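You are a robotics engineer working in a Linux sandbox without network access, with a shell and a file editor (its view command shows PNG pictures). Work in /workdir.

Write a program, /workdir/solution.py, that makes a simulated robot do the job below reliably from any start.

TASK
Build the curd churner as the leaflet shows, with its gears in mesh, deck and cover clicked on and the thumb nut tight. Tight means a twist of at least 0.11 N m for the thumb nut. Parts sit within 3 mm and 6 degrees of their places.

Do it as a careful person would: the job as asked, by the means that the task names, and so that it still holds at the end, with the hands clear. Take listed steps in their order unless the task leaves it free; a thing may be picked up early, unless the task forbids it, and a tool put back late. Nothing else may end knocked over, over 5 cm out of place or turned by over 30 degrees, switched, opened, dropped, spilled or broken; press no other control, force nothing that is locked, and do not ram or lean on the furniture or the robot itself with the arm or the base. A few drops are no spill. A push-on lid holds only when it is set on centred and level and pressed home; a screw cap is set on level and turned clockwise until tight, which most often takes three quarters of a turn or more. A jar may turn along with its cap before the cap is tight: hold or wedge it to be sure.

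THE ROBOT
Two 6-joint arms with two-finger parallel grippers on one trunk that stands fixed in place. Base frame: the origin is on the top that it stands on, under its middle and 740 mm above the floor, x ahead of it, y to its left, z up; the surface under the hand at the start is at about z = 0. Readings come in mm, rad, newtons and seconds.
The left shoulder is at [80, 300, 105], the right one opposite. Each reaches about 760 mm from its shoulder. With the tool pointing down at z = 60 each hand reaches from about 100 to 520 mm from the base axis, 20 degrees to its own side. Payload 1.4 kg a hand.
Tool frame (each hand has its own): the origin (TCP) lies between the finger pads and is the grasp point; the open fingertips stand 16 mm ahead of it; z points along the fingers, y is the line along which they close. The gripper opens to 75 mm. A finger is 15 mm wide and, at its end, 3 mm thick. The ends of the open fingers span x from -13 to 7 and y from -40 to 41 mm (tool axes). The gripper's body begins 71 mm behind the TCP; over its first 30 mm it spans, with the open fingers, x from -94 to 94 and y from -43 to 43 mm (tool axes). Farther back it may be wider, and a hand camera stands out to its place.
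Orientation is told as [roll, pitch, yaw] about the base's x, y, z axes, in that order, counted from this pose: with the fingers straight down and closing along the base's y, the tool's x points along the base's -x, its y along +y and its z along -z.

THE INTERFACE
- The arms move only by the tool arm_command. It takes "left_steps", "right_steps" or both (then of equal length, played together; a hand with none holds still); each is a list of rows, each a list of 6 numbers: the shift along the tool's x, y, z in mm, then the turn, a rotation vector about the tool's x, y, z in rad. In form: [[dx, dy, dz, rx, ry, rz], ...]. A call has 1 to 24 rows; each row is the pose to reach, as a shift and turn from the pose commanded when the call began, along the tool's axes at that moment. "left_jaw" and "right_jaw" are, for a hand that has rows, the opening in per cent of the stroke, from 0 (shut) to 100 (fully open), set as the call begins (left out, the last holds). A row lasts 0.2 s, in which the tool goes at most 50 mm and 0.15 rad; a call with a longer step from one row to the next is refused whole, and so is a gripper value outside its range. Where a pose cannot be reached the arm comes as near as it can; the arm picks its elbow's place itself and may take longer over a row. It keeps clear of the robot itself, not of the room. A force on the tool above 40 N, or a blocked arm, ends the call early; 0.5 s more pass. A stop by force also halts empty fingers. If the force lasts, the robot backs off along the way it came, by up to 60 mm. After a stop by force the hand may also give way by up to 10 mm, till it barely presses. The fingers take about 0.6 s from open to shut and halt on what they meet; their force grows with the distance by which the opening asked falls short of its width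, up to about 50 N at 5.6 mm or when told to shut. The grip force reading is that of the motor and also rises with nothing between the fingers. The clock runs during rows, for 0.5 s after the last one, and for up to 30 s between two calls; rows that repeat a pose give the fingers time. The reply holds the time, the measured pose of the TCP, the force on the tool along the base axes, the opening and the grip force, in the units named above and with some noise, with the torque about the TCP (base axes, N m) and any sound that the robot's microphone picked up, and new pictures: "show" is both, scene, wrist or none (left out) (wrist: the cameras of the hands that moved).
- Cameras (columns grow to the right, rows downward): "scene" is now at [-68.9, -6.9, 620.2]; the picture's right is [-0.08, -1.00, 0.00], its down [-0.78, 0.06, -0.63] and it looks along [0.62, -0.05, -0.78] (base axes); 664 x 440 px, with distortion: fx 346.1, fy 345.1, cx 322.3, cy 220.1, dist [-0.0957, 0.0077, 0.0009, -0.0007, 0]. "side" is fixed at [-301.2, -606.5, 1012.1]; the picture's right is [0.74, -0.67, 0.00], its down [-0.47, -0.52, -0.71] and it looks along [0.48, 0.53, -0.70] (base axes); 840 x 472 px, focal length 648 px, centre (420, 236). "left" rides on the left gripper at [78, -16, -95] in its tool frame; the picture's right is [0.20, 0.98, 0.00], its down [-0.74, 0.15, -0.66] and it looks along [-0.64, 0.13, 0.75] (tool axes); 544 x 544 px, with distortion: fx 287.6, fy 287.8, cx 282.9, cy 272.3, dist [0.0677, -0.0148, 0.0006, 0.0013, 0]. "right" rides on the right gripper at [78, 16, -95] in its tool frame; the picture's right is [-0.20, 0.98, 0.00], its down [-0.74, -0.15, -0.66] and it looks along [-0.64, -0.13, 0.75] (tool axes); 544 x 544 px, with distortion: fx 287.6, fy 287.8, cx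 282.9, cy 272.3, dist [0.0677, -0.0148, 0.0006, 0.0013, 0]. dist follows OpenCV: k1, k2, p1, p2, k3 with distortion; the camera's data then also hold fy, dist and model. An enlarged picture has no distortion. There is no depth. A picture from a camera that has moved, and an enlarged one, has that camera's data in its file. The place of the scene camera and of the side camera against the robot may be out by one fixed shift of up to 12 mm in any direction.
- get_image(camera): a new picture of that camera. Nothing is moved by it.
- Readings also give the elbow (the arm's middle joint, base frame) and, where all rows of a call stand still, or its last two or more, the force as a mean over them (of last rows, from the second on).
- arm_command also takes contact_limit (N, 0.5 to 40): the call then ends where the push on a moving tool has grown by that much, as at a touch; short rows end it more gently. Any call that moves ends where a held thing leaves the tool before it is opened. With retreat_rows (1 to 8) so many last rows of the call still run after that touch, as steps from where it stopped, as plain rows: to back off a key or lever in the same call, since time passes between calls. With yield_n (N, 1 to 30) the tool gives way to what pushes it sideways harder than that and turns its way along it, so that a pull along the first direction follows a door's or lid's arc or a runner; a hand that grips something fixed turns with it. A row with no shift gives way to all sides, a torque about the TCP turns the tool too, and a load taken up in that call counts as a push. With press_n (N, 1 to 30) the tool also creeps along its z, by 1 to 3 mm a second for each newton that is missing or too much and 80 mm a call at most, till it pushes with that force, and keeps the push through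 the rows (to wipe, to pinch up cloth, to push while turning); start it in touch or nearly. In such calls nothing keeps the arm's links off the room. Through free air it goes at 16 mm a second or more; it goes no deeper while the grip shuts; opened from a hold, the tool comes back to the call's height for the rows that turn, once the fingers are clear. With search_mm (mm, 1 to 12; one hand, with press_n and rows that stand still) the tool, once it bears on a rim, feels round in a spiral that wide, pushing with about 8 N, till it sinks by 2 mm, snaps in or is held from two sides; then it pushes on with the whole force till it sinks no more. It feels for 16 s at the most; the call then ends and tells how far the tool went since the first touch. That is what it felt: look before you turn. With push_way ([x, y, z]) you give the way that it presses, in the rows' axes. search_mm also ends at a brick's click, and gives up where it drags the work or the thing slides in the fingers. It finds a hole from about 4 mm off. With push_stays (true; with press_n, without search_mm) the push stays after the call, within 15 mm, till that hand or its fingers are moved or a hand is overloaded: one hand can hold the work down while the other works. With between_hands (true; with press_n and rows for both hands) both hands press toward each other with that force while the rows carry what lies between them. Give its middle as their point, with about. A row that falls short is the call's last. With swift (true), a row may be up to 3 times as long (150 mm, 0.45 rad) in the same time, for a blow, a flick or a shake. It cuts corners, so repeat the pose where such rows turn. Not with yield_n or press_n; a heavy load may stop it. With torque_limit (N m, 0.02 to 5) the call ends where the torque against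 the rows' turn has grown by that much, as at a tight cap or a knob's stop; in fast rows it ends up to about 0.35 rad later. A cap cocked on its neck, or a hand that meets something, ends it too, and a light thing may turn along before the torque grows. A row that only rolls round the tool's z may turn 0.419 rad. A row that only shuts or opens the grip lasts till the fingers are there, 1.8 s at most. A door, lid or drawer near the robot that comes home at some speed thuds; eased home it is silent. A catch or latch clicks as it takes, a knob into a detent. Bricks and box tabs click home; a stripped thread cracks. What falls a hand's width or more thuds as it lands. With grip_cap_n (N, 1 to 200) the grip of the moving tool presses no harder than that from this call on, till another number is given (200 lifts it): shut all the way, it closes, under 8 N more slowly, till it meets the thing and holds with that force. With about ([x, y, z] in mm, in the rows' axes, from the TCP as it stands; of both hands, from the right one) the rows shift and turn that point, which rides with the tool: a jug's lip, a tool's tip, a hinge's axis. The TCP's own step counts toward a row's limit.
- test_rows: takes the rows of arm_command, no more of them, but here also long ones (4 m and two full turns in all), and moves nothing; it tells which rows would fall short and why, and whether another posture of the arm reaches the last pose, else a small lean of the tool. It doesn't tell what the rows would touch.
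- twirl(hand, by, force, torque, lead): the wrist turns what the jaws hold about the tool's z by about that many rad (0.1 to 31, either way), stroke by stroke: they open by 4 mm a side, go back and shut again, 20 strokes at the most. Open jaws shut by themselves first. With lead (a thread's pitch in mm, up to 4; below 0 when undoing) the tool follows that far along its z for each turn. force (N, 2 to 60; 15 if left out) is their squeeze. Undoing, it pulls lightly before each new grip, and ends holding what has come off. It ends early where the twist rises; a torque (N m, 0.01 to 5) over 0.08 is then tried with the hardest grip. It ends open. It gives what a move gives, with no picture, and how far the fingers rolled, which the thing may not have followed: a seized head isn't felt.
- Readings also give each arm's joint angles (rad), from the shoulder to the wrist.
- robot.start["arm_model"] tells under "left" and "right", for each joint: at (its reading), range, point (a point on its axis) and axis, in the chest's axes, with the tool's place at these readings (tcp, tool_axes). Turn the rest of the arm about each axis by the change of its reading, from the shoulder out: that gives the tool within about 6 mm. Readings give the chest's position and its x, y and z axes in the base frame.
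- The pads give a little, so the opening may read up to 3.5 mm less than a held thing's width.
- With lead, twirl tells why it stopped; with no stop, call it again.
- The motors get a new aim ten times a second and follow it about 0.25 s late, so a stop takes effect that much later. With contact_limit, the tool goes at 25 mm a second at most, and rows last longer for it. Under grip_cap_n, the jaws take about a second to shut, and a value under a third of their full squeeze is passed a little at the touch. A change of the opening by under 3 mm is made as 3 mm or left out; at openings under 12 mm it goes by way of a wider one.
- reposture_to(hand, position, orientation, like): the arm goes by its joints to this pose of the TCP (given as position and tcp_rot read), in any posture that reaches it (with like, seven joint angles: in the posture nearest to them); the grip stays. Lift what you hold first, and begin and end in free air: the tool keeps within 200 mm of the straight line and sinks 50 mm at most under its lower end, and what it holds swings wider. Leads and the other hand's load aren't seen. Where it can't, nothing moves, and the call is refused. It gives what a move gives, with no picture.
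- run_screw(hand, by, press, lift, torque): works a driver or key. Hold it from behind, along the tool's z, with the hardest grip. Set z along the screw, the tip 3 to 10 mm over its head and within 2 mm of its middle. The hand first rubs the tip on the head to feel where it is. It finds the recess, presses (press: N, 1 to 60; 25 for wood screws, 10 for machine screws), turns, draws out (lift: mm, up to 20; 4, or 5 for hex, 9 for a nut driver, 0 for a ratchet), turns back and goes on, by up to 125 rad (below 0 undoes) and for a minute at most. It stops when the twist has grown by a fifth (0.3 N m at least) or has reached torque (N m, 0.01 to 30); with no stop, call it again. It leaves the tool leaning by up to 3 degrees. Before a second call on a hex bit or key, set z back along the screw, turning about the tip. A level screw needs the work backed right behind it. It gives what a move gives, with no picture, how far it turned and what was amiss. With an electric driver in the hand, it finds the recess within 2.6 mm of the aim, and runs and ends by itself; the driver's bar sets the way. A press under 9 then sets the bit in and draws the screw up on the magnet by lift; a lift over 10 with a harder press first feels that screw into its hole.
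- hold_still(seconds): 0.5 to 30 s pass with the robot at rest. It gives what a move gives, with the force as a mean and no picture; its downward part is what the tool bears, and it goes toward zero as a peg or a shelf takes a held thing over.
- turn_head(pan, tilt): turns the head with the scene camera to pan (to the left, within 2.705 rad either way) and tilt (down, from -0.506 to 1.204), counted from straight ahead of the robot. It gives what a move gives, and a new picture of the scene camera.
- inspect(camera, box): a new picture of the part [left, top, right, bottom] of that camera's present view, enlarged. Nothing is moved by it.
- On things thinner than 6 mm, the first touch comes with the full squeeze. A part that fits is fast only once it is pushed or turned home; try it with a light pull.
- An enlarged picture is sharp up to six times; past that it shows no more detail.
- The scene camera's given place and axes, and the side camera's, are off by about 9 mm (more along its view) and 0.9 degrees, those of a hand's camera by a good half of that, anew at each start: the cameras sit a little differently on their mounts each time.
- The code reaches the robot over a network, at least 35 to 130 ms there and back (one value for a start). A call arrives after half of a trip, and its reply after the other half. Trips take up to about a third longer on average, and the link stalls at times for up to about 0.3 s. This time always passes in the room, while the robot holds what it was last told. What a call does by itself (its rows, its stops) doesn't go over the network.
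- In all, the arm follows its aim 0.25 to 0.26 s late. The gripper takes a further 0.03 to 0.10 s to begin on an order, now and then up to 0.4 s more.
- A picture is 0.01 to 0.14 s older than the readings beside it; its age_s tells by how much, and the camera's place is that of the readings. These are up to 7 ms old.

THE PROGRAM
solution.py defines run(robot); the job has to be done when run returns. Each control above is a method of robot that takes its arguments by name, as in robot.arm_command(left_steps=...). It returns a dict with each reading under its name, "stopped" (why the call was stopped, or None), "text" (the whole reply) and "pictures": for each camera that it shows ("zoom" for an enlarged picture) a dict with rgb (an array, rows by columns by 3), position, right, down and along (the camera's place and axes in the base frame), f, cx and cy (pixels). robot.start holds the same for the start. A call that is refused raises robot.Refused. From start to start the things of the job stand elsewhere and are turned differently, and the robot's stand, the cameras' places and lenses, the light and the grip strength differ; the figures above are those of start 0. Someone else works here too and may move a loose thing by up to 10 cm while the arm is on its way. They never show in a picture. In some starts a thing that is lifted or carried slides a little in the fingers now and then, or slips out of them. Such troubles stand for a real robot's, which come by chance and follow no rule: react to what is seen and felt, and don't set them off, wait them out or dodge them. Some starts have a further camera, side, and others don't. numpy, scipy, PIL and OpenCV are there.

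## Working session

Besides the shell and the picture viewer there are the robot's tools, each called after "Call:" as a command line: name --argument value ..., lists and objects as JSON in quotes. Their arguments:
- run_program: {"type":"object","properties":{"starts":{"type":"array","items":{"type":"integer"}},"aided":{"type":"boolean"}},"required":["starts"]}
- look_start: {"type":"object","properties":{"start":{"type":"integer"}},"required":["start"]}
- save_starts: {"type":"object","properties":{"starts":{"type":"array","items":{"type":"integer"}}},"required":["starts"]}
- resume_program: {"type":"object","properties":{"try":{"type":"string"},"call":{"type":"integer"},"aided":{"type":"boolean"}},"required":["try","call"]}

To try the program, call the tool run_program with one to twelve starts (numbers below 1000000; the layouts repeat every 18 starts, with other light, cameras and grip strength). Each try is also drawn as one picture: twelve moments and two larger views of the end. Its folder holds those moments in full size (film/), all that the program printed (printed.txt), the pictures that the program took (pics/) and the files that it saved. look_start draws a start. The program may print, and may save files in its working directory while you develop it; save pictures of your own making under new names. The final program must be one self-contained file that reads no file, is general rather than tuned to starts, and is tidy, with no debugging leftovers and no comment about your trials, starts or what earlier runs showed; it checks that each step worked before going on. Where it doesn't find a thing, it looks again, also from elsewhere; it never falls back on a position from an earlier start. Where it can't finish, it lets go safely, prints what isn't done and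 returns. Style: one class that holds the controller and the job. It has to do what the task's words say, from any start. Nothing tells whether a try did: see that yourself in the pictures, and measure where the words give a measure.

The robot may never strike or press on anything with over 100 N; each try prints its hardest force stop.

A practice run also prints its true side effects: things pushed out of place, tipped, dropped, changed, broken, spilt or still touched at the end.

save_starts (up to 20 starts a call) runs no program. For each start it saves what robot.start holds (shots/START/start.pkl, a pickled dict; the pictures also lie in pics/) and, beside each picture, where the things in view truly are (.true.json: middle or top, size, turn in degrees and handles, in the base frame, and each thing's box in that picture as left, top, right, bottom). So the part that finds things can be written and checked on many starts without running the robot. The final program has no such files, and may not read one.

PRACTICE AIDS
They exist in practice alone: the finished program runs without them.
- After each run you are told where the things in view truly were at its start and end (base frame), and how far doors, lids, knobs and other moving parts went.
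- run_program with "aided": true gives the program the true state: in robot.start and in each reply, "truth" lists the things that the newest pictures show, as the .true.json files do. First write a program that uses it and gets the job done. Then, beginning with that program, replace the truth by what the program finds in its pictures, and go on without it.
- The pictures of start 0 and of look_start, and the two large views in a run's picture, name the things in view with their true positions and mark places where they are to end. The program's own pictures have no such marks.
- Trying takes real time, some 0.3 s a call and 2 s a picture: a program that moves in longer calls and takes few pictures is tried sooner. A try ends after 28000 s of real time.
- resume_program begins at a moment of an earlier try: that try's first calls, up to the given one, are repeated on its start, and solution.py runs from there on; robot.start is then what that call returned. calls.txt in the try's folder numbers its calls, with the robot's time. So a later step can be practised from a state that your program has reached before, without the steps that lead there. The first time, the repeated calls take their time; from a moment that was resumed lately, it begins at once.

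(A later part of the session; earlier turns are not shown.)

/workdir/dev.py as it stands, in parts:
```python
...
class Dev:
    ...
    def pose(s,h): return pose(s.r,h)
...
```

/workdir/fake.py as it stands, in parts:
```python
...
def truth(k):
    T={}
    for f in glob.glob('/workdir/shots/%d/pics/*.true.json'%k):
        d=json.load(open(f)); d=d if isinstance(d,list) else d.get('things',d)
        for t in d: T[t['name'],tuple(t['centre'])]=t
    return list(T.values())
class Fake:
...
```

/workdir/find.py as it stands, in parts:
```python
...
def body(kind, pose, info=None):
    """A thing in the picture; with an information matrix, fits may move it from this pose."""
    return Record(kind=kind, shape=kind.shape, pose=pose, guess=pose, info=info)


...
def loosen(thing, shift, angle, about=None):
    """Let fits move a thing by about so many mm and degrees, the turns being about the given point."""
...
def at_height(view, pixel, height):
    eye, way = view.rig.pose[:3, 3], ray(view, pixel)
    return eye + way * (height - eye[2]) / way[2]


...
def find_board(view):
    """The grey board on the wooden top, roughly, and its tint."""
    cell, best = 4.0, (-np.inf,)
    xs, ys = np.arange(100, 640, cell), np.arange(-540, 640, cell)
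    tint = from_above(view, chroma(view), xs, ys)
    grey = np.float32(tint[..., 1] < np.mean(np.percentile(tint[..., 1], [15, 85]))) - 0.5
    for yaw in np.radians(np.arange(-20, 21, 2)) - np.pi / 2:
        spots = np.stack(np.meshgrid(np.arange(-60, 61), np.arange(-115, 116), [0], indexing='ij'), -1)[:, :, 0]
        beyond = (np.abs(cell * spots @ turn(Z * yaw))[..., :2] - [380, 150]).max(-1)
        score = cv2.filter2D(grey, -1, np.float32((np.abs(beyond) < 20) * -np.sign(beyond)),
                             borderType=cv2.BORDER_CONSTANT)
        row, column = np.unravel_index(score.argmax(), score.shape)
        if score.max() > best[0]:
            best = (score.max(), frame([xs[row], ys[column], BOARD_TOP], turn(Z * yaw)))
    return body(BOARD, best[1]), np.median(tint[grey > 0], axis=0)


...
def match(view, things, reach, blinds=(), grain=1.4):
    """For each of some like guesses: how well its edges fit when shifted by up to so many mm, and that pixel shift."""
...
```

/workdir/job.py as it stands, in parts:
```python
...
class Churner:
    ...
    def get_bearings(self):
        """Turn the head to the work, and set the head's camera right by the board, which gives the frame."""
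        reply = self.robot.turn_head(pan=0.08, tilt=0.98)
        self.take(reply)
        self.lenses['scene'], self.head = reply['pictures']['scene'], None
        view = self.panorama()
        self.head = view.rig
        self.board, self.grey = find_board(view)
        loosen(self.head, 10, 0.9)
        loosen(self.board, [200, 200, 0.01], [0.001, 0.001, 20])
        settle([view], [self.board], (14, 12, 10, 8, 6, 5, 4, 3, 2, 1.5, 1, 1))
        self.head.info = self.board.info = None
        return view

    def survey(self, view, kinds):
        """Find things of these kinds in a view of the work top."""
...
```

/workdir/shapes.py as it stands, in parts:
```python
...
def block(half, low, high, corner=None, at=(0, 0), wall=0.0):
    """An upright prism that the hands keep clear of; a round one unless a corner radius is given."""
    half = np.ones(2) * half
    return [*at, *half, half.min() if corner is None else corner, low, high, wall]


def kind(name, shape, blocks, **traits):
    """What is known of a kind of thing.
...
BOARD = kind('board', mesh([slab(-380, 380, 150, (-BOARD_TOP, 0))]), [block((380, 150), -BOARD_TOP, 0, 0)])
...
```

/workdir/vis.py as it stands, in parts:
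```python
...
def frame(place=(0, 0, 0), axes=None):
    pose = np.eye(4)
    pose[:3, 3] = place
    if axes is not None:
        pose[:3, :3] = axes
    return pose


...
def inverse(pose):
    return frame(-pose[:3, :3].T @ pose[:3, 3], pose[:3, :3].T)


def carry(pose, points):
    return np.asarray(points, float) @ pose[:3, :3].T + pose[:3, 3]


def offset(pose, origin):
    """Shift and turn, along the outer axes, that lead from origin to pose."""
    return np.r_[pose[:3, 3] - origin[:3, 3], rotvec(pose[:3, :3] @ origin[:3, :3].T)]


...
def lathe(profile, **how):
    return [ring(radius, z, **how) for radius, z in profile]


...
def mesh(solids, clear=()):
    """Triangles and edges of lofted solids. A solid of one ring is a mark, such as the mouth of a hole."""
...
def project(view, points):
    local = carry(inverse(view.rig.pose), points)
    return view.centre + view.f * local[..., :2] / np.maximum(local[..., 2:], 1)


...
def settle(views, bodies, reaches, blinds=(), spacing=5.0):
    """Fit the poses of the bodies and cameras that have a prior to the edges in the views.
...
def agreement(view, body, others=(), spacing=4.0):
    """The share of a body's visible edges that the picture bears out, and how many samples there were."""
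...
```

```bash
cd /workdir && ls v pics runs | head -120 && cat t3.py fake.py lib.py dev.py kt.py solution.py && cat shots/0/pics/*scene.true.json | head -c 3000
```

```text
pics:

runs:
002_start0
003_start0
004_start0
005_start0
006_start0
007_start0
008_start0
009_start2
009_start4
010_start18
010_start19
010_start20
010_start21
010_start22
010_start23
010_start24
010_start25
010_start26
011_start27
011_start28
011_start29
011_start30
011_start31
011_start32
011_start33
011_start34
011_start35

v:
B0.pkl
a.png
arms6.pkl
b.png
beater.pkl
big.pkl
cal6.pkl
cover.pkl
crank.pkl
deck.pkl
finger.pkl
jar.pkl
nut.pkl
small.pkl
import sys,time
from job import *
from fake import *
from geo import draw
from tile import tile
np.set_printoptions(precision=1,suppress=True,linewidth=200)
NM={'jar':'churner jar','deck':'gear deck','cover':'gear cover','crank':'churner crank','beater':'churner beater'}
ims=[]
for k in ([int(a) for a in sys.argv[1:]] or range(18)):
    F=Fake(k); s=Churner(F); t0=time.time(); v=s.get_bearings(); t1=time.time(); T=truth(k)
    bt=[t for t in T if 'board' in t['name']][0]; W=frame([*bt['centre'][:2],9],turn(Z*np.radians(bt['yaw'])))@inverse(s.board.pose)
    found=s.survey(v,[DECK,JAR,BIG_GEAR,CRANK,COVER,NUT,SMALL_GEAR,SMALL_GEAR,BEATER,BEATER]); o=[]
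    for b in found:
        c=carry(W,middle(b)); t=min([t for t in T if t['name']==NM.get(b.kind.name,b.kind.name)],key=lambda t:np.linalg.norm(t['centre']-c))
        e=np.linalg.norm(c-t['centre']); tl=np.degrees(np.arccos(min(1,b.pose[2,2]))); P=W@b.pose; per=np.degrees(b.kind.looks[1]) or 1e-9
        if b.kind is BIG_GEAR: per=360/26
        if b.kind is SMALL_GEAR: per=30
        dy=(np.degrees(np.arctan2(P[1,0],P[0,0]))-t['yaw']+per/2)%per-per/2 if t['tilt']<45 else 0
        bad=e>3 or abs(tl-t['tilt'])>4 or abs(dy)>3
        o.append('%s %s'%(b.kind.name[:3],b.score[0])+(' <%s e%.0f t%.0f/%.0f y%.0f>'%(b.score[1:],e,tl,t['tilt'],dy) if bad else ''))
    print(k,'%.0f+%.0fs'%(t1-t0,time.time()-t1),'b%.2f'%agreement(v,s.board)[0],len(found),'; '.join(o),flush=True)
    v.rgb=v.rgb.astype(np.uint8); ims.append(draw(v,found+[s.board]+s.robot_blinds()))
tile(ims[:2],'v/a.png',1,None)
# dev: offline robot that replays the survey tiles of starts 18..35
import glob,pickle,json,os,cv2,numpy as np
def lay(k): return glob.glob('/workdir/runs/01[01]_start%d'%(k+18))[0]
def truth(k):
    T={}
    for f in glob.glob('/workdir/shots/%d/pics/*.true.json'%k):
        d=json.load(open(f)); d=d if isinstance(d,list) else d.get('things',d)
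        for t in d: T[t['name'],tuple(t['centre'])]=t
    return list(T.values())
class Fake:
    def __init__(s,k):
        d=lay(k); s.start=pickle.load(open(d+'/start.pkl','rb')); L=[pickle.load(open(f,'rb')) for f in sorted(glob.glob(d+'/k*.pkl'))]
        s.own={(x['cam'],x['tag']):x for x in L if x['cam']!='scene'}; s.full=[x for x in L if x['tag']=='full'][0]; s.wide=[x['p'] for x in L if x['tag']=='wide'][0]; s.tiles=[x['p'] for x in L if x['tag']=='tile']; s.n=0
    def turn_head(s,**k): return dict(s.full['r'],pictures={'scene':s.full['p']})
    def inspect(s,camera,box):
        s.n+=1; p=s.full['p']; K=np.array([[p['f'],0,p['cx']],[0,p['fy'],p['cy']],[0,0,1]])
        c=cv2.undistortPoints(np.array([[[box[0],box[1]]],[[box[2],box[3]]],[[box[0],box[3]]],[[box[2],box[1]]]],float),K,p['dist'])[:,0]; lo,hi=c.min(0),c.max(0)
        f=min(664/(hi-lo)[0],441/(hi-lo)[1]); cx,cy=np.array([332,220.5])-f*(lo+hi)/2; out=np.zeros((441,664,3),np.uint8)
        for t in [s.wide]+s.tiles:
            a=f/t['f']; ox,oy=cx-a*t['cx'],cy-a*t['cy']
            if ox>664 or oy>441 or ox+a*664<0 or oy+a*441<0: continue
            im=t['rgb'] if a>.8 else cv2.GaussianBlur(t['rgb'],(0,0),.35/a)
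            Mx=np.array([[a,0,ox+(a-1)/2],[0,a,oy+(a-1)/2]]); m=cv2.warpAffine(np.full(im.shape[:2],255,np.uint8),Mx,(664,441))==255
            out[m]=cv2.warpAffine(im,Mx,(664,441),flags=cv2.INTER_CUBIC,borderMode=cv2.BORDER_REPLICATE)[m]
        return {'pictures':{'zoom':dict(s.tiles[0],rgb=out,f=f,cx=cx,cy=cy)}}
import numpy as np, cv2, pickle, json
from scipy.spatial.transform import Rotation as Ro
R0=np.diag([-1.,1.,-1.])
def rv(v): return cv2.Rodrigues(np.asarray(v,float).reshape(3,1))[0]
def vr(R): return Ro.from_matrix(R).as_rotvec()
def T(R=None,p=(0,0,0)):
    M=np.eye(4)
    if R is not None: M[:3,:3]=R
    M[:3,3]=p
    return M
def inv(M): return T(M[:3,:3].T,-M[:3,:3].T@M[:3,3])
def Rx(a): return rv([a,0,0])
def Ry(a): return rv([0,a,0])
def Rz(a): return rv([0,0,a])
def pose(r,h):
    return T(Ro.from_euler('xyz',r[h+'_tcp_rot']).as_matrix()@R0, r[h+'_position'])
def ap(M,P): return np.asarray(P,float)@M[:3,:3].T+M[:3,3]
J=[0,1,3,4,5,6]
class Arm:
    def __init__(s,start,h):
        m=start['arm_model'][h]; c=np.array(start['chest position'])
        s.at=np.array(m['at'])[J]; s.rng=np.array(m['range'])[J]
        s.pt=np.array(m['point'])[J]+c; s.ax=np.array(m['axis'])[J]; s.ax/=np.linalg.norm(s.ax,axis=1)[:,None]
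        U,_,V=np.linalg.svd(np.array(m['tool_axes']).T)
        s.T0=T(U@V,np.array(m['tcp'])+c)
    def fk(s,q,full=False):
        M=np.eye(4); P=[];A=[]
        for i in range(6):
            P.append(ap(M,s.pt[i])); A.append(M[:3,:3]@s.ax[i])
            R=rv(s.ax[i]*(q[i]-s.at[i]))
            M=M@T(R,s.pt[i]-R@s.pt[i])
        M=M@s.T0
        return (M,np.array(P),np.array(A)) if full else M
    def jac(s,q):
        M,P,A=s.fk(q,True)
        return M,np.vstack([np.cross(A,M[:3,3]-P).T,A.T])
    def ik(s,G,q=None,n=40):
        q=np.array(s.at if q is None else q,float)
        W=np.array([1,1,1,200,200,200.])
        for _ in range(n):
            M,Jc=s.jac(q)
            e=np.r_[G[:3,3]-M[:3,3],vr(G[:3,:3]@M[:3,:3].T)]*W
            if np.abs(e).max()<0.02: break
            Jw=Jc*W[:,None]
            d=np.linalg.solve(Jw.T@Jw+25*np.eye(6),Jw.T@e)
            q=q+d*min(1,0.5/np.abs(d).max())
        return q,np.abs(e).max(),np.minimum(q-s.rng[:,0],s.rng[:,1]-q)
def tool(p,yaw=0,lean=0,side=0):
    """fingers down, turned by yaw about z; lean>0 points the fingers away from the camera side (outward)"""
    return T(Rz(yaw)@Ry(-lean)@Rx(side)@R0,p)
from lib import *
np.set_printoptions(precision=2,suppress=True,linewidth=170)
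class Dev:
    def __init__(s,robot):
        s.rb=robot; s.r=robot.start
        d=robot.start if 'arm_model' in robot.start else pickle.load(open('/workdir/shots/0/start.pkl','rb'))
        s.arm={h:Arm(d,h) for h in('left','right')}
        s.cmd={h:pose(s.r,h) for h in s.arm}
        s.log=[]; s.n=0
    def pose(s,h): return pose(s.r,h)
    def q(s,h): return np.array(s.r[h+'_joint angles'])[J]
    def rows(s,h,G,step=30,ang=0.12,hold=0):
        C=s.cmd[h]; D=inv(C)@G; w=vr(D[:3,:3])
        n=max(1,int(np.ceil(max(np.linalg.norm(D[:3,3])/step,np.linalg.norm(w)/ang))))
        n=min(n,24-hold)
        return [list(np.r_[D[:3,3],w]*min(1,(i+1)/n)) for i in range(n+hold)]
    def move(s,h,G,jaw=None,step=30,ang=0.12,hold=0,quiet=False,**k):
        if jaw is not None: k[h+'_jaw']=jaw
        s.r=s.rb.arm_command(**{h+'_steps':s.rows(h,G,step,ang,hold)},**k)
        s.cmd[h]=G.copy()
        M=s.pose(h)
        qc=s.arm[h].ik(G,s.q(h))[0]
        if not quiet: print(h[0],'t%.1f'%s.r['t'],'cmd',G[:3,3],'err',M[:3,3]-G[:3,3],np.degrees(vr(M[:3,:3]@G[:3,:3].T)),'dq',(s.q(h)-qc)*1000,'F',s.r[h+'_contact_force'],s.r[h+'_wrist_torque'],'o',s.r[h+'_opening'],s.r['stopped'] or '')
        return s.r
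    def zoom(s,cam,box,tag=''):
        r=s.rb.inspect(camera=cam,box=[int(b) for b in box]); s.keep(r['pictures']['zoom'],cam,tag); return r['pictures']['zoom']
    def pic(s,cam,tag=''):
        r=s.rb.get_image(camera=cam); s.keep(r['pictures'][cam],cam,tag); return r['pictures'][cam]
    def keep(s,p,cam,tag):
        s.n+=1
        rd={k:v for k,v in s.r.items() if k not in('pictures',)}
        pickle.dump(dict(p=p,cam=cam,tag=tag,r=rd),open('k%03d_%s_%s.pkl'%(s.n,cam,tag),'wb'))
    def look(s,cam,c,P,half,tag=''):
        u=proj(c,P); 
        ar=664/440 if cam=='scene' else 840/472 if cam=='side' else 1
        return s.zoom(cam,[u[0]-half*ar,u[1]-half,u[0]+half*ar,u[1]+half],tag)
def proj(c,P):
    d=np.asarray(P,float)-c['position']; x=d@np.array(c['right'])/(d@np.array(c['along'])); y=d@np.array(c['down'])/(d@np.array(c['along']))
    k=c.get('dist',[0]*5); r2=x*x+y*y; g=1+k[0]*r2+k[1]*r2*r2
    xd=x*g+2*k[2]*x*y+k[3]*(r2+2*x*x); yd=y*g+k[2]*(r2+2*y*y)+2*k[3]*x*y
    return np.stack([c['cx']+c['f']*xd,c['cy']+c.get('fy',c['f'])*yd],-1)
def gaze(s,h,P,d,yaw,lean,up=0.45):
    c=np.array([78,-16 if h=='left' else 16,-95.]); sg=1 if h=='left' else -1
    ray=np.array([-0.64,0.13*sg,0.75])-up*np.array([-0.74,0.15*sg,-0.66]); ray/=np.linalg.norm(ray)
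    G=tool([0,0,0],yaw,lean); G[:3,3]=np.asarray(P)-ap(G,c+d*ray); return G
def reach(s,h,G):
    q,e,m=s.arm[h].ik(G,s.q(h)); return e<0.1 and m.min()>0.04
def far(s,h,G,z=170,**k):
    C=s.cmd[h].copy()
    if C[2,3]<z-30:
        C[2,3]=z-30; s.move(h,C,quiet=True)
    H=G.copy(); H[2,3]=max(H[2,3],z-30)
    D=inv(C)@H
    if np.linalg.norm(vr(D[:3,:3]))>2.5:
        s.move(h,C@T(rv(vr(D[:3,:3])/2),D[:3,3]/2),quiet=True,step=45,ang=0.14)
    s.move(h,H,quiet=True,step=45,ang=0.14); s.move(h,G,quiet=True,**k)
def shoot(s,h,P,name,tag,pad=1.25):
    r=s.rb.get_image(camera=h); c=r['pictures'][h]; s.keep(c,h,tag+'full')
    ts=[t for t in r['truth'] if t['name']==name and 'box' in t]
    if not ts: print('no',name,tag); return
    t=min(ts,key=lambda t:np.linalg.norm(np.array(t['centre'])-P)); b=t['box']
    m=max(45,max(b[2]-b[0],b[3]-b[1])/2*pad); u=np.clip([(b[0]+b[2])/2,(b[1]+b[3])/2],m,544-m)
    s.zoom(h,[u[0]-m,u[1]-m,u[0]+m,u[1]+m],tag)
def shoot(s,h,P,half,tag):
    c=s.pic(h,tag+'full'); u=proj(c,P); m=half; u=np.clip(u,m,544-m)
    s.zoom(h,[u[0]-m,u[1]-m,u[0]+m,u[1]+m],tag)
import sys,glob,pickle,cv2,re
from tile import tile
def load(run,pat): 
    return [(f,pickle.load(open(f,'rb'))) for f in sorted(glob.glob('runs/%03d_*/k*.pkl'%int(run))) if re.search(pat,f.split('/')[-1])]
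if __name__=='__main__':
    ims=[]
    for f,d in load(sys.argv[1],sys.argv[2]):
        im=d['p']['rgb'][:,:,::-1].copy(); cv2.putText(im,f.split('/')[-1][:-4],(5,18),0,0.6,(0,255,255),1); ims.append(im)
    tile(ims,'v/a.png',int(sys.argv[3]),int(sys.argv[4]) or None)
import sys,os,time,pickle; sys.path.insert(0,'/workdir')
from job import *
np.set_printoptions(precision=1,suppress=True,linewidth=170)
def run(robot):
    s=Churner(robot); n=[0]
    def keep(p,cam,tag):
        n[0]+=1; pickle.dump(dict(p=p,cam=cam,tag=tag,r={k:v for k,v in s.reply.items() if k!='pictures'}),open('k%03d_%s_%s.pkl'%(n[0],cam,tag),'wb'))
    pickle.dump(robot.start,open('start.pkl','wb'))
    for a in s.arms:
        up=joints_for(a,pointing([380,300*a.side,175],0,.3))
        s.reposture(a,up)
        for op in (75,30):
            s.drive(a,[up]*4,opening=op); keep(s.zoom(a.hand,[150,180,410,440]),a.hand,'own%d'%op)
        s.swing(a,s.rest_joints(a),opening=75)
    r=robot.turn_head(pan=0.08,tilt=0.98); s.take(r); s.lenses['scene']=r['pictures']['scene']; keep(r['pictures']['scene'],'scene','full')
    keep(s.zoom('scene',[0,0,664,440]),'scene','wide')
    for y in range(110,370,69):
        for x in range(0,560,92): keep(s.zoom('scene',[x,y,x+111,y+74]),'scene','tile')
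{"time_s": 0.0, "things": [{"name": "churner beater", "centre": [257.0, 190.0, 51.0], "size": [32.0, 32.0, 84.0], "yaw": 103.0, "tilt": 0, "foot_top_z": [9.0, 93.0], "box": [199, 272, 218, 301]}, {"name": "small gear", "centre": [216.0, -131.0, 14.0], "size": [28.0, 28.0, 17.0], "yaw": -146.0, "tilt": 28, "foot_top_z": [-3.0, 30.0], "box": [366, 299, 380, 314]}, {"name": "churner beater", "centre": [276.0, 260.0, 51.0], "size": [32.0, 32.0, 84.0], "yaw": 71.0, "tilt": 0, "foot_top_z": [9.0, 93.0], "box": [163, 264, 185, 292]}, {"name": "small gear", "centre": [210.0, -4.0, 9.0], "size": [28.0, 28.0, 17.0], "yaw": -151.0, "tilt": 0, "foot_top_z": [0.0, 17.0], "box": [301, 307, 315, 321]}, {"name": "big gear", "centre": [308.0, -275.0, 32.0], "size": [56.0, 55.0, 45.0], "yaw": -134.0, "tilt": 0, "foot_top_z": [9.0, 54.0], "box": [420, 249, 447, 276]}, {"name": "churner crank", "centre": [295.0, 344.0, 24.0], "size": [74.0, 24.0, 30.0], "yaw": 93.0, "tilt": 0, "foot_top_z": [9.0, 39.0], "box": [119, 271, 159, 286]}, {"name": "gear deck", "centre": [464.0, 263.0, 43.0], "size": [108.0, 100.0, 67.0], "yaw": 75.0, "tilt": 0, "foot_top_z": [9.0, 76.0], "box": [163, 192, 220, 236]}, {"name": "gear cover", "centre": [378.0, -132.0, 18.0], "size": [108.0, 100.0, 18.0], "yaw": -174.0, "tilt": 0, "foot_top_z": [9.0, 27.0], "box": [339, 219, 389, 261]}, {"name": "thumb nut", "centre": [423.0, -295.0, 17.0], "size": [26.0, 26.0, 15.0], "yaw": -177.0, "tilt": 0, "foot_top_z": [9.0, 24.0], "box": [424, 214, 436, 226]}, {"name": "churner jar", "centre": [345.0, 40.0, 44.0], "size": [106.0, 98.0, 70.0], "yaw": -90.0, "tilt": 0, "foot_top_z": [9.0, 79.0], "box": [257, 218, 311, 276]}, {"name": "churner work board", "centre": [375.0, 40.0, 12.0], "size": [760.0, 300.0, 23.0], "yaw": -90.0,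 "tilt": 0, "foot_top_z": [0.0, 23.0], "box": [102, 191, 474, 315]}, {"name": "purple stock tumbler", "centre": [680.0, -425.0, 45.0], "size": [68.0, 68.0, 90.0], "yaw": 90.0, "tilt": 0, "foot_top_z": [0.0, 90.0]}, {"name": "blue stock tumbler", "centre": [585.0, 575.0, 45.0], "size": [68.0, 68.0, 90.0], "yaw": 90.0, "tilt": 0, "foot_top_z": [0.0, 90.0], "box": [73, 155, 99, 195]}, {"name": "churner leaflet", "centre": [652.0, -38.0, 133.0], "size": [420.0, 193.0, 265.0], "yaw": -90.0, "tilt": 0, "foot_top_z": [0.0, 265.0], "box": [222, 61, 406, 190]}, {"name": "red stock tumbler", "centre": [675.0, -510.0, 45.0], "size": [68.0, 68.0, 90.0], "yaw": 90.0, "tilt": 0, "foot_top_z": [0.0, 90.0], "box": [471, 122, 503, 160]}, {"name": "yellow stock tumbler", "centre": [685.0, 505.0, 45.0], "size": [68.0, 68.0, 90.0], "yaw": 90.0, "tilt": 0, "foot_top_z": [0.0, 90.0], "box": [98, 129, 131, 169]}]}
```

View /workdir/start0/pics/000_scene.png

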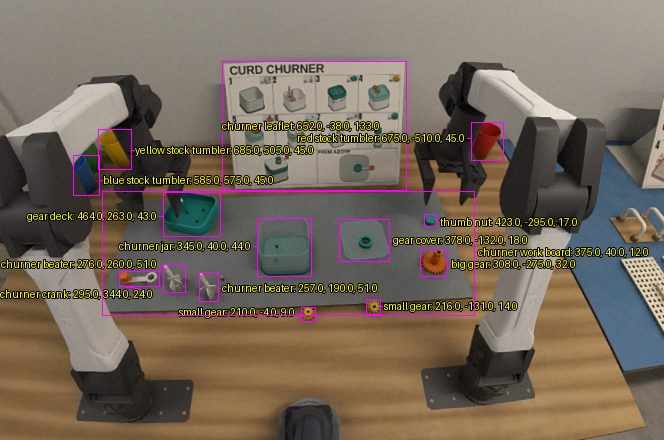

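```bash
cd /workdir && ls runs/002_start0 runs/002_start0/pics runs/003_start0 runs/005_start0 | head -120; cat tile.py geo.py | head -80
```

```text
runs/002_start0:
calls.txt
film
film.png
pics
printed.txt
solution.py

runs/002_start0/pics:
000_left.json
000_left.png
000_right.json
000_right.png
000_scene.json
000_scene.png
000_side.json
000_side.png
001_zoom.json
001_zoom.png
002_zoom.json
002_zoom.png
003_zoom.json
003_zoom.png
004_zoom.json
004_zoom.png
005_zoom.json
005_zoom.png
006_zoom.json
006_zoom.png
007_zoom.json
007_zoom.png
008_zoom.json
008_zoom.png
009_zoom.json
009_zoom.png
010_zoom.json
010_zoom.png

runs/003_start0:
calls.txt
film
film.png
k001_scene_.pkl
k002_scene_.pkl
k003_side_.pkl
k004_side_.pkl
k005_left_.pkl
k006_left_.pkl
k007_side_.pkl
k008_side_.pkl
k009_right_.pkl
k010_side_.pkl
pics
printed.txt
solution.py

runs/005_start0:
calls.txt
film
film.png
k001_left_beatercl1full.pkl
k002_left_beatercl1.pkl
k003_left_beatercl2full.pkl
k004_left_beatercl2.pkl
k005_left_beatercl3full.pkl
k006_left_beatercl3.pkl
k007_left_beatercl4full.pkl
k008_left_beatercl4.pkl
k009_left_crankcl1full.pkl
k010_left_crankcl1.pkl
k011_left_crankcl2full.pkl
k012_left_crankcl2.pkl
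k013_left_crankcl3full.pkl
k014_left_crankcl3.pkl
k015_left_crankcl4full.pkl
k016_left_crankcl4.pkl
k017_left_deckgl1full.pkl
k018_left_deckgl1.pkl
k019_left_deckgl2full.pkl
k020_left_deckgl2.pkl
k021_left_deckgl3full.pkl
k022_left_deckgl3.pkl
k023_left_deckgl4full.pkl
k024_left_deckgl4.pkl
k025_left_jarcl1full.pkl
k026_left_jarcl1.pkl
k027_left_jarcl2full.pkl
k028_left_jarcl2.pkl
k029_left_jarcl3full.pkl
k030_left_jarcl3.pkl
k031_left_jarcl4full.pkl
k032_left_jarcl4.pkl
k033_right_gearsr1full.pkl
k034_right_gearsr1.pkl
k035_right_gearsr2full.pkl
k036_right_gearsr2.pkl
k037_right_gearsr3full.pkl
k038_right_gearsr3.pkl
k039_right_gearbr1full.pkl
k040_right_gearbr1.pkl
k041_right_gearbr2full.pkl
k042_right_gearbr2.pkl
k043_right_gearbr3full.pkl
k044_right_gearbr3.pkl
k045_right_gearbr4full.pkl
k046_right_gearbr4.pkl
k047_right_nuttr1full.pkl
k048_right_nuttr1.pkl
k049_right_nuttr2full.pkl
k050_right_nuttr2.pkl
k051_right_nuttr3full.pkl
k052_right_nuttr3.pkl
k053_right_covergr1full.pkl
k054_right_covergr1.pkl
k055_right_covergr2full.pkl
k056_right_covergr2.pkl
k057_right_covergr3full.pkl
k058_right_covergr3.pkl
k059_right_jarcr1full.pkl
k060_right_jarcr1.pkl
import sys, cv2, numpy as np
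def tile(files, out, cols=2, w=None, labels=True):
    ims=[cv2.imread(f) if isinstance(f,str) else f for f in files]
    if w: ims=[cv2.resize(i,(w,int(i.shape[0]*w/i.shape[1])),interpolation=cv2.INTER_AREA if w<i.shape[1] else cv2.INTER_CUBIC) for i in ims]
    H=max(i.shape[0] for i in ims); W=max(i.shape[1] for i in ims)
    rows=(len(ims)+cols-1)//cols
    o=np.zeros((rows*H,cols*W,3),np.uint8)
    for k,i in enumerate(ims):
        i=i.copy()
        if labels and isinstance(files[k],str):
            p=files[k].split('/')
            cv2.putText(i,(p[-3][-8:] if len(p)>2 else '')+'/'+p[-1][:-4],(4,14),0,0.45,(0,255,255),1)
        o[k//cols*H:k//cols*H+i.shape[0],k%cols*W:k%cols*W+i.shape[1]]=i
    cv2.imwrite(out,o)
if __name__=='__main__':
    tile(sys.argv[4:],sys.argv[1],int(sys.argv[2]),int(sys.argv[3]) or None)
# dev: parametric models and multi-view shape fit
from vis import *
from kt import load
from tile import tile
import json
def blade(p,k):
    o=np.array([[2,p['b0']],[p['br']-p['bc'],p['b0']],[p['br']-.3*p['bc'],p['b0']+.3*p['bc']],[p['br'],p['b0']+p['bc']],[p['br'],p['b1']-1.2],[p['br']-.35,p['b1']-.2],[p['br']-1.3,p['b1']+.7],[2,p['b2']]])
    R=turn(Z*k*np.pi/2)
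    return [np.c_[o[:,0],np.full(len(o),y),o[:,1]]@R.T for y in (p['bt'],-p['bt'])]
q=2**.5
M={}
M['beater']=(dict(hr=7.5,h1=16.1,h2=18.5,hr2=5,sr=4.05,s1=66.6,sq=2.8,s2=80.8,top=84,tq=1.4,br=15.85,b0=4.4,bc=3,b1=29.3,b2=36.2,bt=1),['top'],
  lambda p:mesh([lathe([(p['hr'],0),(p['hr'],p['h1']),(p['hr2'],p['h2'])]),lathe([(p['sr'],p['h2']),(p['sr'],p['s1'])],n=24),
     lathe([(p['sq']*q,p['s1']),(p['sq']*q,p['s2']),(p['tq']*q,p['top'])],n=4,phase=np.pi/4)]+[blade(p,k) for k in range(4)]))
M['small']=(dict(r0=9.8,w0=1.58,w1=1.4,r2=14,w2=.54,h=8,hr=7.5,top=17,sq=3.05,ph=0),['r2'],
  lambda p:mesh([[teeth(12,[(p['r0'],p['w0']),(12,p['w1']),(p['r2'],p['w2'])],z,p['ph']) for z in (0,p['h'])],lathe([(p['hr'],p['h']),(p['hr'],p['top'])]),[ring(p['sq']*q,p['top'],4,phase=np.pi/4)]]))
M['big']=(dict(r0=23.8,w0=1.6,w1=1.4,r2=28,w2=.54,h=8,hr=9,h1=35,hex=7.5,top=45,bore=4.2,ph=0,hp=.52),['r2','ph'],
  lambda p:mesh([[teeth(26,[(p['r0'],p['w0']),(26,p['w1']),(p['r2'],p['w2'])],z,p['ph']) for z in (0,p['h'])],lathe([(p['hr'],p['h']),(p['hr'],p['h1'])]),lathe([(p['hex'],p['h1']),(p['hex'],p['top'])],n=6,phase=p['hp']),[ring(p['bore'],p['top'])]]))
M['crank']=(dict(r=12,h=10.8,hex=7.9,hp=.52,L=52.5,aw=6,a0=0,a1=6,kr=9,k1=8,nr=6,n1=10,n2=20,gr=9.3,g2=26,tr=5.4,top=30),['r','a0'],
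  lambda p:mesh([lathe([(p['r'],0),(p['r'],p['h'])]),[ring(p['hex'],p['h'],6,phase=p['hp'])],[np.array([[10,-p['aw'],z],[p['L']-4,-p['aw'],z],[p['L']-4,p['aw'],z],[10,p['aw'],z]]) for z in (p['a0'],p['a1'])],
     lathe([(p['kr'],0),(p['kr'],p['k1']),(p['nr'],p['n1']),(p['nr']+.2,p['n1']+2),(p['gr'],p['n2']),(p['gr'],p['g2']),((p['gr']*.7+.3*p['tr']),p['g2']*.3+.7*p['top']),(p['tr'],p['top'])],at=(p['L'],0))]))
M['nut']=(dict(r=13,h=13,r2=11,top=15),['r'],lambda p:mesh([lathe([(p['r'],0),(p['r'],p['h']),(p['r2'],p['top'])])]))
M['deck']=(dict(a=54,b=50,r=24,h=30.3,w=2.7,fl=10.6,px=14,pr=3.9,p1=56.8,tr=3.2,top=66.5,hx=-20.2,hy=18,hr=4.3),['a'],
  lambda p:mesh([[rounded(p['a']-i,p['b']-i,p['r']-i,z) for i,z in((0,0),(0,p['h']),(p['w'],p['h']),(p['w'],p['fl']))],lathe([(p['pr'],p['fl']),(p['pr'],p['p1']),(p['tr'],p['p1']+.8),(p['tr'],p['top'])],n=24,at=(p['px'],0))]+[[ring(p['hr'],p['fl'],at=(p['hx'],s*p['hy']))] for s in(1,-1)]))
M['cover']=(dict(a=54,b=50,r=24,z0=4,z1=7,px=14,br=15,top=18,ir=9.4),['a','top'],
  lambda p:mesh([lathe([(p['br'],p['z1']),(p['br'],p['top']),(p['ir'],p['top']),(p['ir'],p['z1'])],at=(p['px'],0))],[[rounded(p['a'],p['b'],p['r'],z) for z in(p['z0'],p['z1'])]]))
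M['jar']=(dict(a=54,b=50,r=24,h=5,wa=51,wb=47,wr=21,top=70,t=2.4,fl=7,hx=-20.2,hy=18,pr=3,p1=18,p2=20,tr=1.6),['top'],
  lambda p:mesh([[rounded(p['a'],p['b'],p['r'],z) for z in(0,p['h'])]]+[lathe([(p['pr'],p['fl']),(p['pr'],p['p1']),(p['tr'],p['p2'])],n=16,at=(p['hx'],s*p['hy'])) for s in(1,-1)],
     [[rounded(p['wa'],p['wb'],p['wr'],p['top'])],[rounded(p['wa']-p['t'],p['wb']-p['t'],p['wr']-p['t'],p['top'])]]))
def draw(view,bodies,others=(),scale=1,color=(0,255,0),sp=3):
    im=cv2.resize(view.rgb[:,:,::-1].copy(),None,fx=scale,fy=scale,interpolation=cv2.INTER_CUBIC)
    for b in bodies:
        s=outline(view,b,list(bodies)+list(others),sp)
        for u in project(view,carry(b.pose,s.points))*scale:
            im[int(u[1]),int(u[0])]=color; im[int(u[1]),min(int(u[0])+1,im.shape[1]-1)]=color
    return im
def shift_search(view,body,R=150,k=4):
    t=cv2.GaussianBlur(cv2.resize(view.tone,None,fx=1/k,fy=1/k,interpolation=cv2.INTER_AREA),(0,0),.6)
    gx=cv2.Sobel(t,-1,1,0)/8; gy=cv2.Sobel(t,-1,0,1)/8
    r=R//k
    maps=[]
    for a in np.arange(8)*np.pi/8:
        g=np.linalg.norm(gx*np.cos(a)+gy*np.sin(a),axis=2); h=np.linalg.norm(-gx*np.sin(a)+gy*np.cos(a),axis=2)
        maps.append(np.pad((g*g-h*h)/(g*g+h*h+.02**2),2*r))
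    big=Record(**vars(view)); big.centre=view.centre+R; big.size=view.size+2*R
    s=outline(big,body,(),6); px,n=edge_pixels(big,body.pose,s); px=(px/k).astype(int)
    o=np.round(np.arctan2(n[:,1],n[:,0])/np.pi*8).astype(int)%8
    S=np.zeros((2*r+1,2*r+1))
    for (x,y),a in zip(px,o):
        m=maps[a][y:y+2*r+1,x:x+2*r+1]
        if m.shape==S.shape: S+=m
    y,x=np.unravel_index(S.argmax(),S.shape)
    return np.array([x-r,y-r])*k,S.max()/len(px)
def aim(view,body,d):
    c=view.rig.pose[:3,3]; P=carry(body.pose,body.shape.points.mean(0)); u=project(view,P)
    r1=unit(view.rig.pose[:3,:3]@np.r_[(u-view.centre)/view.f,1]); r2=unit(view.rig.pose[:3,:3]@np.r_[(u+d-view.centre)/view.f,1])
    return spin(np.cross(r1,r2),c)@body.pose
def shape_fit(name,views,poses,p,free,sched=(6,4,3,2,1.5,1.2,1,1),prior=.5):
    _,fixed,fn=M[name]; keys=[k for k in p if k not in fixed] if free is True else list(free or []); p0=dict(p); P0=[x.copy() for x in poses]
    for reach in sched:
        sh=fn(p); dV=[(fn({**p,k:p[k]+.01}).points-sh.points)/.01 for k in keys]
        N=6*len(views)+len(keys); H=np.zeros((N,N)); g=np.zeros(N); res=[]
        for i,v in enumerate(views):
            b=Record(shape=sh,pose=poses[i]); s=outline(v,b,(),3); px,n=edge_pixels(v,b.pose,s); d,w=edge_offsets(v,px,n,reach)
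```

```bash
cd /workdir && python tile.py v/a.png 3 600 runs/002_start0/pics/00[1-9]_zoom.png
```

```text
(no output)
```

View /workdir/v/a.png

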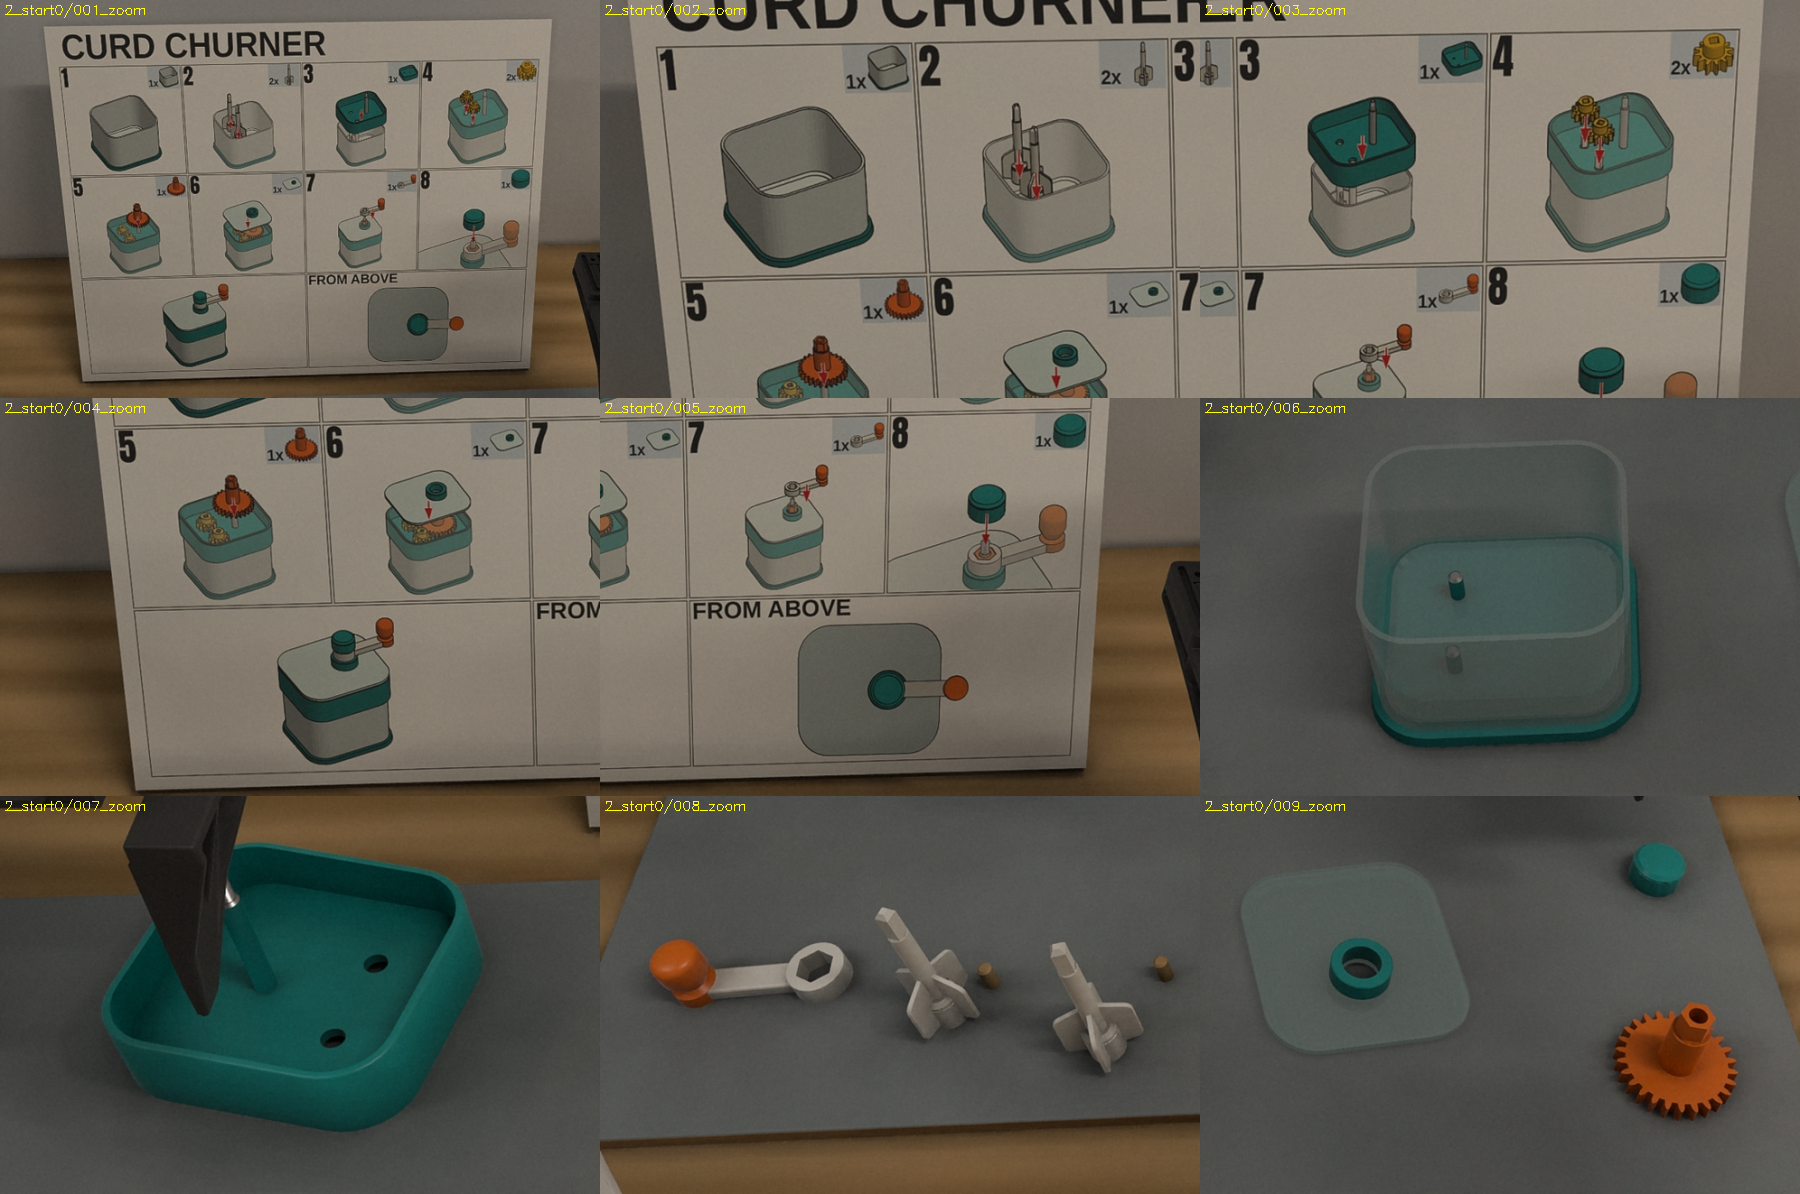

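```bash
cd /workdir && cat > /tmp/a.py <<'E'
import sys; sys.path.insert(0,'/workdir')
from fake import *
np.set_printoptions(precision=0,suppress=True,linewidth=200)
for k in range(18):
    T=truth(k); b=[t for t in T if 'board' in t['name']][0]; c=np.array(b['centre'][:2])
    f=lambda n:[tuple(int(v) for v in np.array(t['centre'][:2])-c) for t in T if n in t['name']]
    parts=[t for t in T if not any(w in t['name'] for w in ('tumbler','leaflet','board'))]
    d=min((np.linalg.norm(np.array(t['centre'][:2])-p['centre'][:2]),p['name']) for t in T if 'tumbler' in t['name'] for p in parts)
    print(k,c,b['yaw'],'leaf',f('leaflet'),'tumb',sorted(f('tumbler'))[:3],'%.0f %s'%d,'beat',f('beater'),set(t['name'] for t in T)-set(t['name'] for t in truth(0)))
E
python /tmp/a.py
```

```text
0 [375.  40.] -90.0 leaf [(277, -78)] tumb [(210, 535), (300, -550), (305, -465)] 288 thumb nut beat [(-118, 150), (-99, 220)] set()
1 [375. -10.] -90.0 leaf [(270, -27)] tumb [(210, 535), (295, 550), (305, -465)] 271 thumb nut beat [(-89, 273), (-148, 17)] {'green stock tumbler'}
2 [375.  90.] -90.0 leaf [(273, 0)] tumb [(210, 535), (300, -550), (305, -465)] 374 gear deck beat [(-227, 273), (-143, 345)] set()
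3 [375. -10.] -90.0 leaf [(273, 0)] tumb [(210, 535), (295, 550), (305, -465)] 359 thumb nut beat [(-225, 159), (-226, 249)] {'green stock tumbler'}
4 [325.  40.] -90.0 leaf [(272, 27)] tumb [(210, 535), (300, -550), (305, -465)] 296 churner beater beat [(-229, 44), (-73, 448)] set()
5 [375. -10.] -90.0 leaf [(275, 7)] tumb [(210, 535), (295, 550), (305, -465)] 296 thumb nut beat [(-133, 282), (-127, 104)] {'green stock tumbler'}
6 [375. -10.] -90.0 leaf [(273, 0)] tumb [(210, 535), (295, 550), (305, -465)] 235 thumb nut beat [(-140, -90), (-127, 279)] {'green stock tumbler'}
7 [375. -10.] -90.0 leaf [(271, 14)] tumb [(210, 535), (295, 550), (305, -465)] 279 thumb nut beat [(-221, 80), (-72, 323)] {'green stock tumbler'}
8 [375.  90.] -90.0 leaf [(273, 0)] tumb [(210, 535), (300, -550), (305, -465)] 247 thumb nut beat [(-114, 13), (-136, 304)] set()
9 [375.  90.] -90.0 leaf [(277, 25)] tumb [(210, 535), (300, -550), (305, -465)] 276 thumb nut beat [(-119, -60), (-118, 331)] set()
10 [375.  90.] -90.0 leaf [(270, 24)] tumb [(210, 535), (300, -550), (305, -465)] 340 thumb nut beat [(-228, 132), (-167, 283)] set()
11 [375.  90.] -90.0 leaf [(277, -10)] tumb [(210, 535), (300, -550), (305, -465)] 308 thumb nut beat [(-183, 15), (-71, 139)] set()
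12 [375.  40.] -90.0 leaf [(273, 0)] tumb [(210, 535), (300, -550), (305, -465)] 304 thumb nut beat [(-146, 99), (-112, -127)] set()
13 [375. -10.] -90.0 leaf [(264, -1)] tumb [(210, 535), (295, 550), (305, -465)] 300 thumb nut beat [(-85, 363), (-141, -105)] {'green stock tumbler'}
14 [375.  90.] -90.0 leaf [(273, 0)] tumb [(210, 535), (300, -550), (305, -465)] 289 thumb nut beat [(-228, 266), (-146, 125)] set()
15 [375. -10.] -90.0 leaf [(273, 0)] tumb [(210, 535), (295, 550), (305, -465)] 262 thumb nut beat [(-139, 202), (-211, 338)] {'green stock tumbler'}
16 [375.  90.] -90.0 leaf [(271, -4)] tumb [(210, 535), (300, -550), (305, -465)] 322 thumb nut beat [(-177, 49), (-116, 165)] set()
17 [325.  40.] -90.0 leaf [(273, 0)] tumb [(210, 535), (300, -550), (305, -465)] 303 thumb nut beat [(-67, 249), (-171, 15)] set()
```

```bash
cd /workdir && python - <<'E'
import re
s=open('job.py').read()
old=s[s.index("        self.board, self.grey = find_board(view)"):s.index("        return view\n\n    def survey")]
new='''        rough, self.grey = find_board(view)
        fits = []
        for shift in (0, -7, 7, -14):
            board = loosen(body(BOARD, frame(shift * X) @ rough), [200, 200, 0.01], [0.001, 0.001, 20])
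            self.head.pose = view.read
            loosen(self.head, 10, 0.9)
            settle([view], [board], (12, 10, 8, 6, 5, 4, 3, 2, 1.5, 1, 1))
            fits.append((agreement(view, board)[0], board, self.head.pose))
        print([round(f[0],2) for f in fits])
        _, self.board, self.head.pose = max(fits, key=lambda fit: fit[0])
        self.head.info = self.board.info = None
'''
s=s.replace(old,new); open('job.py','w').write(s)
s=open('find.py').read()
s=s.replace("return body(BOARD, best[1]), np.median","return best[1], np.median"); open('find.py','w').write(s)
E
cat > t4.py <<'E'
from job import *
from fake import *
np.set_printoptions(precision=1,suppress=True,linewidth=200)
PEG=kind('peg',mesh([lathe([(3,0),(3,14)],n=16)]),[block(3,0,14)])
for k in range(18):
    F=Fake(k); s=Churner(F); v=s.get_bearings(); o=[]
    for y in (220,150):
        p=body(PEG,frame(s.board.pose[:3,3]+[-99,y,0]))
        sc,sh=match(v,[p],20,grain=.7)[0]
        p.pose=frame(at_height(v,project(v,p.pose[:3,3])+sh,9)); settle([v],[loosen(p,[3,3,.01],.01)],(1.5,1,1,.7))
        o.append((carry(inverse(s.board.pose),p.pose[:3,3])[:2],round(agreement(v,p)[0],2)))
    print(k,o,offset(s.head.pose,v.read)*[1,1,1,57,57,57])
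E
python t4.py | sed 's/array//g'
```

```text
[0.87, 0.87, 0.7, 0.87]
0 [(([-205.1,  -85.2]), 0.87), (([-154.5, -120.3]), 0.51)] [-0.  -0.  18.8 -0.2  0.3 -0. ]
[0.84, 0.84, 0.68, 0.84]
1 [(([-205.1,  -85.3]), 0.79), (([-134.3,  -91. ]), 0.31)] [-0.1  0.  12.3 -0.8 -0.7  0. ]
[0.84, 0.84, 0.84, 0.84]
2 [(([-205. ,  -85.3]), 0.88), (([-134.9,  -77. ]), 0.3)] [-0.  -0.  15.5  0.4  0.  -0. ]
[0.85, 0.85, 0.85, 0.85]
3 [(([-205.2,  -85. ]), 0.87), (([-132.3,  -77.2]), 0.27)] [-0.  -0.  12.2  0.6  0.4 -0. ]
[0.87, 0.87, 0.4, 0.87]
4 [(([-204.5,  -85.2]), 0.83), (([-140.1, -109.3]), 0.7)] [-0.1 -0.1 21.1  0.8 -0.4 -0. ]
[0.87, 0.68, 0.87, 0.34]
5 [(([-205.1,  -85.2]), 0.86), (([-130.1,  -85.2]), 0.85)] [-0.1 -0.1 30.5  0.2 -0.2 -0. ]
[0.84, 0.84, 0.84, 0.84]
6 [(([-205.1,  -85.1]), 0.88), (([-132.9,  -90.5]), 0.31)] [-0.1 -0.  12.6  0.6 -0.2  0. ]
[0.89, 0.89, 0.89, 0.89]
7 [(([-205.1,  -85.2]), 0.88), (([-130.2,  -85. ]), 0.85)] [ 0.1 -0.   0.6  0.4  1.1 -0. ]
[0.88, 0.88, 0.88, 0.88]
8 [(([-205.2,  -85.1]), 0.85), (([-135. ,  -88.9]), 0.38)] [ 0.   0.  10.2 -0.4  0.7 -0. ]
[0.89, 0.89, 0.89, 0.89]
9 [(([-205. ,  -85.3]), 0.88), (([-136.5, -119.5]), 0.63)] [  0.   -0.  -11.    0.9   0.6   0. ]
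[0.86, 0.86, 0.86, 0.86]
10 [(([-205. ,  -85.2]), 0.88), (([-132.9,  -91.7]), 0.42)] [-0.   0.  15.7 -0.7  0.3 -0. ]
[0.85, 0.85, 0.85, 0.85]
11 [(([-205.2,  -85.3]), 0.85), (([-143.4,  -77.2]), 0.66)] [-0.   0.  12.  -0.4 -0.2 -0. ]
[0.85, 0.85, 0.85, 0.85]
12 [(([-204.9,  -85.2]), 0.78), (([-134.3,  -90.3]), 0.28)] [-0.1  0.  -0.1 -1.  -0.4 -0. ]
[0.48, 0.85, 0.48, 0.85]
13 [(([-205.2,  -85.4]), 0.87), (([-130.2,  -85.2]), 0.87)] [-0.1  0.  13.2  0.  -0.7  0. ]
[0.88, 0.88, 0.88, 0.88]
14 [(([-205.1,  -85.2]), 0.88), (([-153.2, -107.1]), 0.4)] [ 0.  -0.   8.   0.4  0.6 -0. ]
[0.9, 0.9, 0.9, 0.9]
15 [(([-205.3,  -85. ]), 0.86), (([-134.4,  -91. ]), 0.34)] [-0.1  0.   8.7 -0.3 -0.3  0. ]
[0.87, 0.87, 0.87, 0.87]
16 [(([-205. ,  -85.3]), 0.86), (([-161.3, -117.5]), 0.44)] [-0.  -0.   6.7 -0.   0.1  0. ]
[0.89, 0.89, 0.89, 0.89]
17 [(([-204.9,  -85.4]), 0.78), (([-133.8,  -77.9]), 0.32)] [-0.  -0.  -9.4  0.6 -0.1 -0. ]
```

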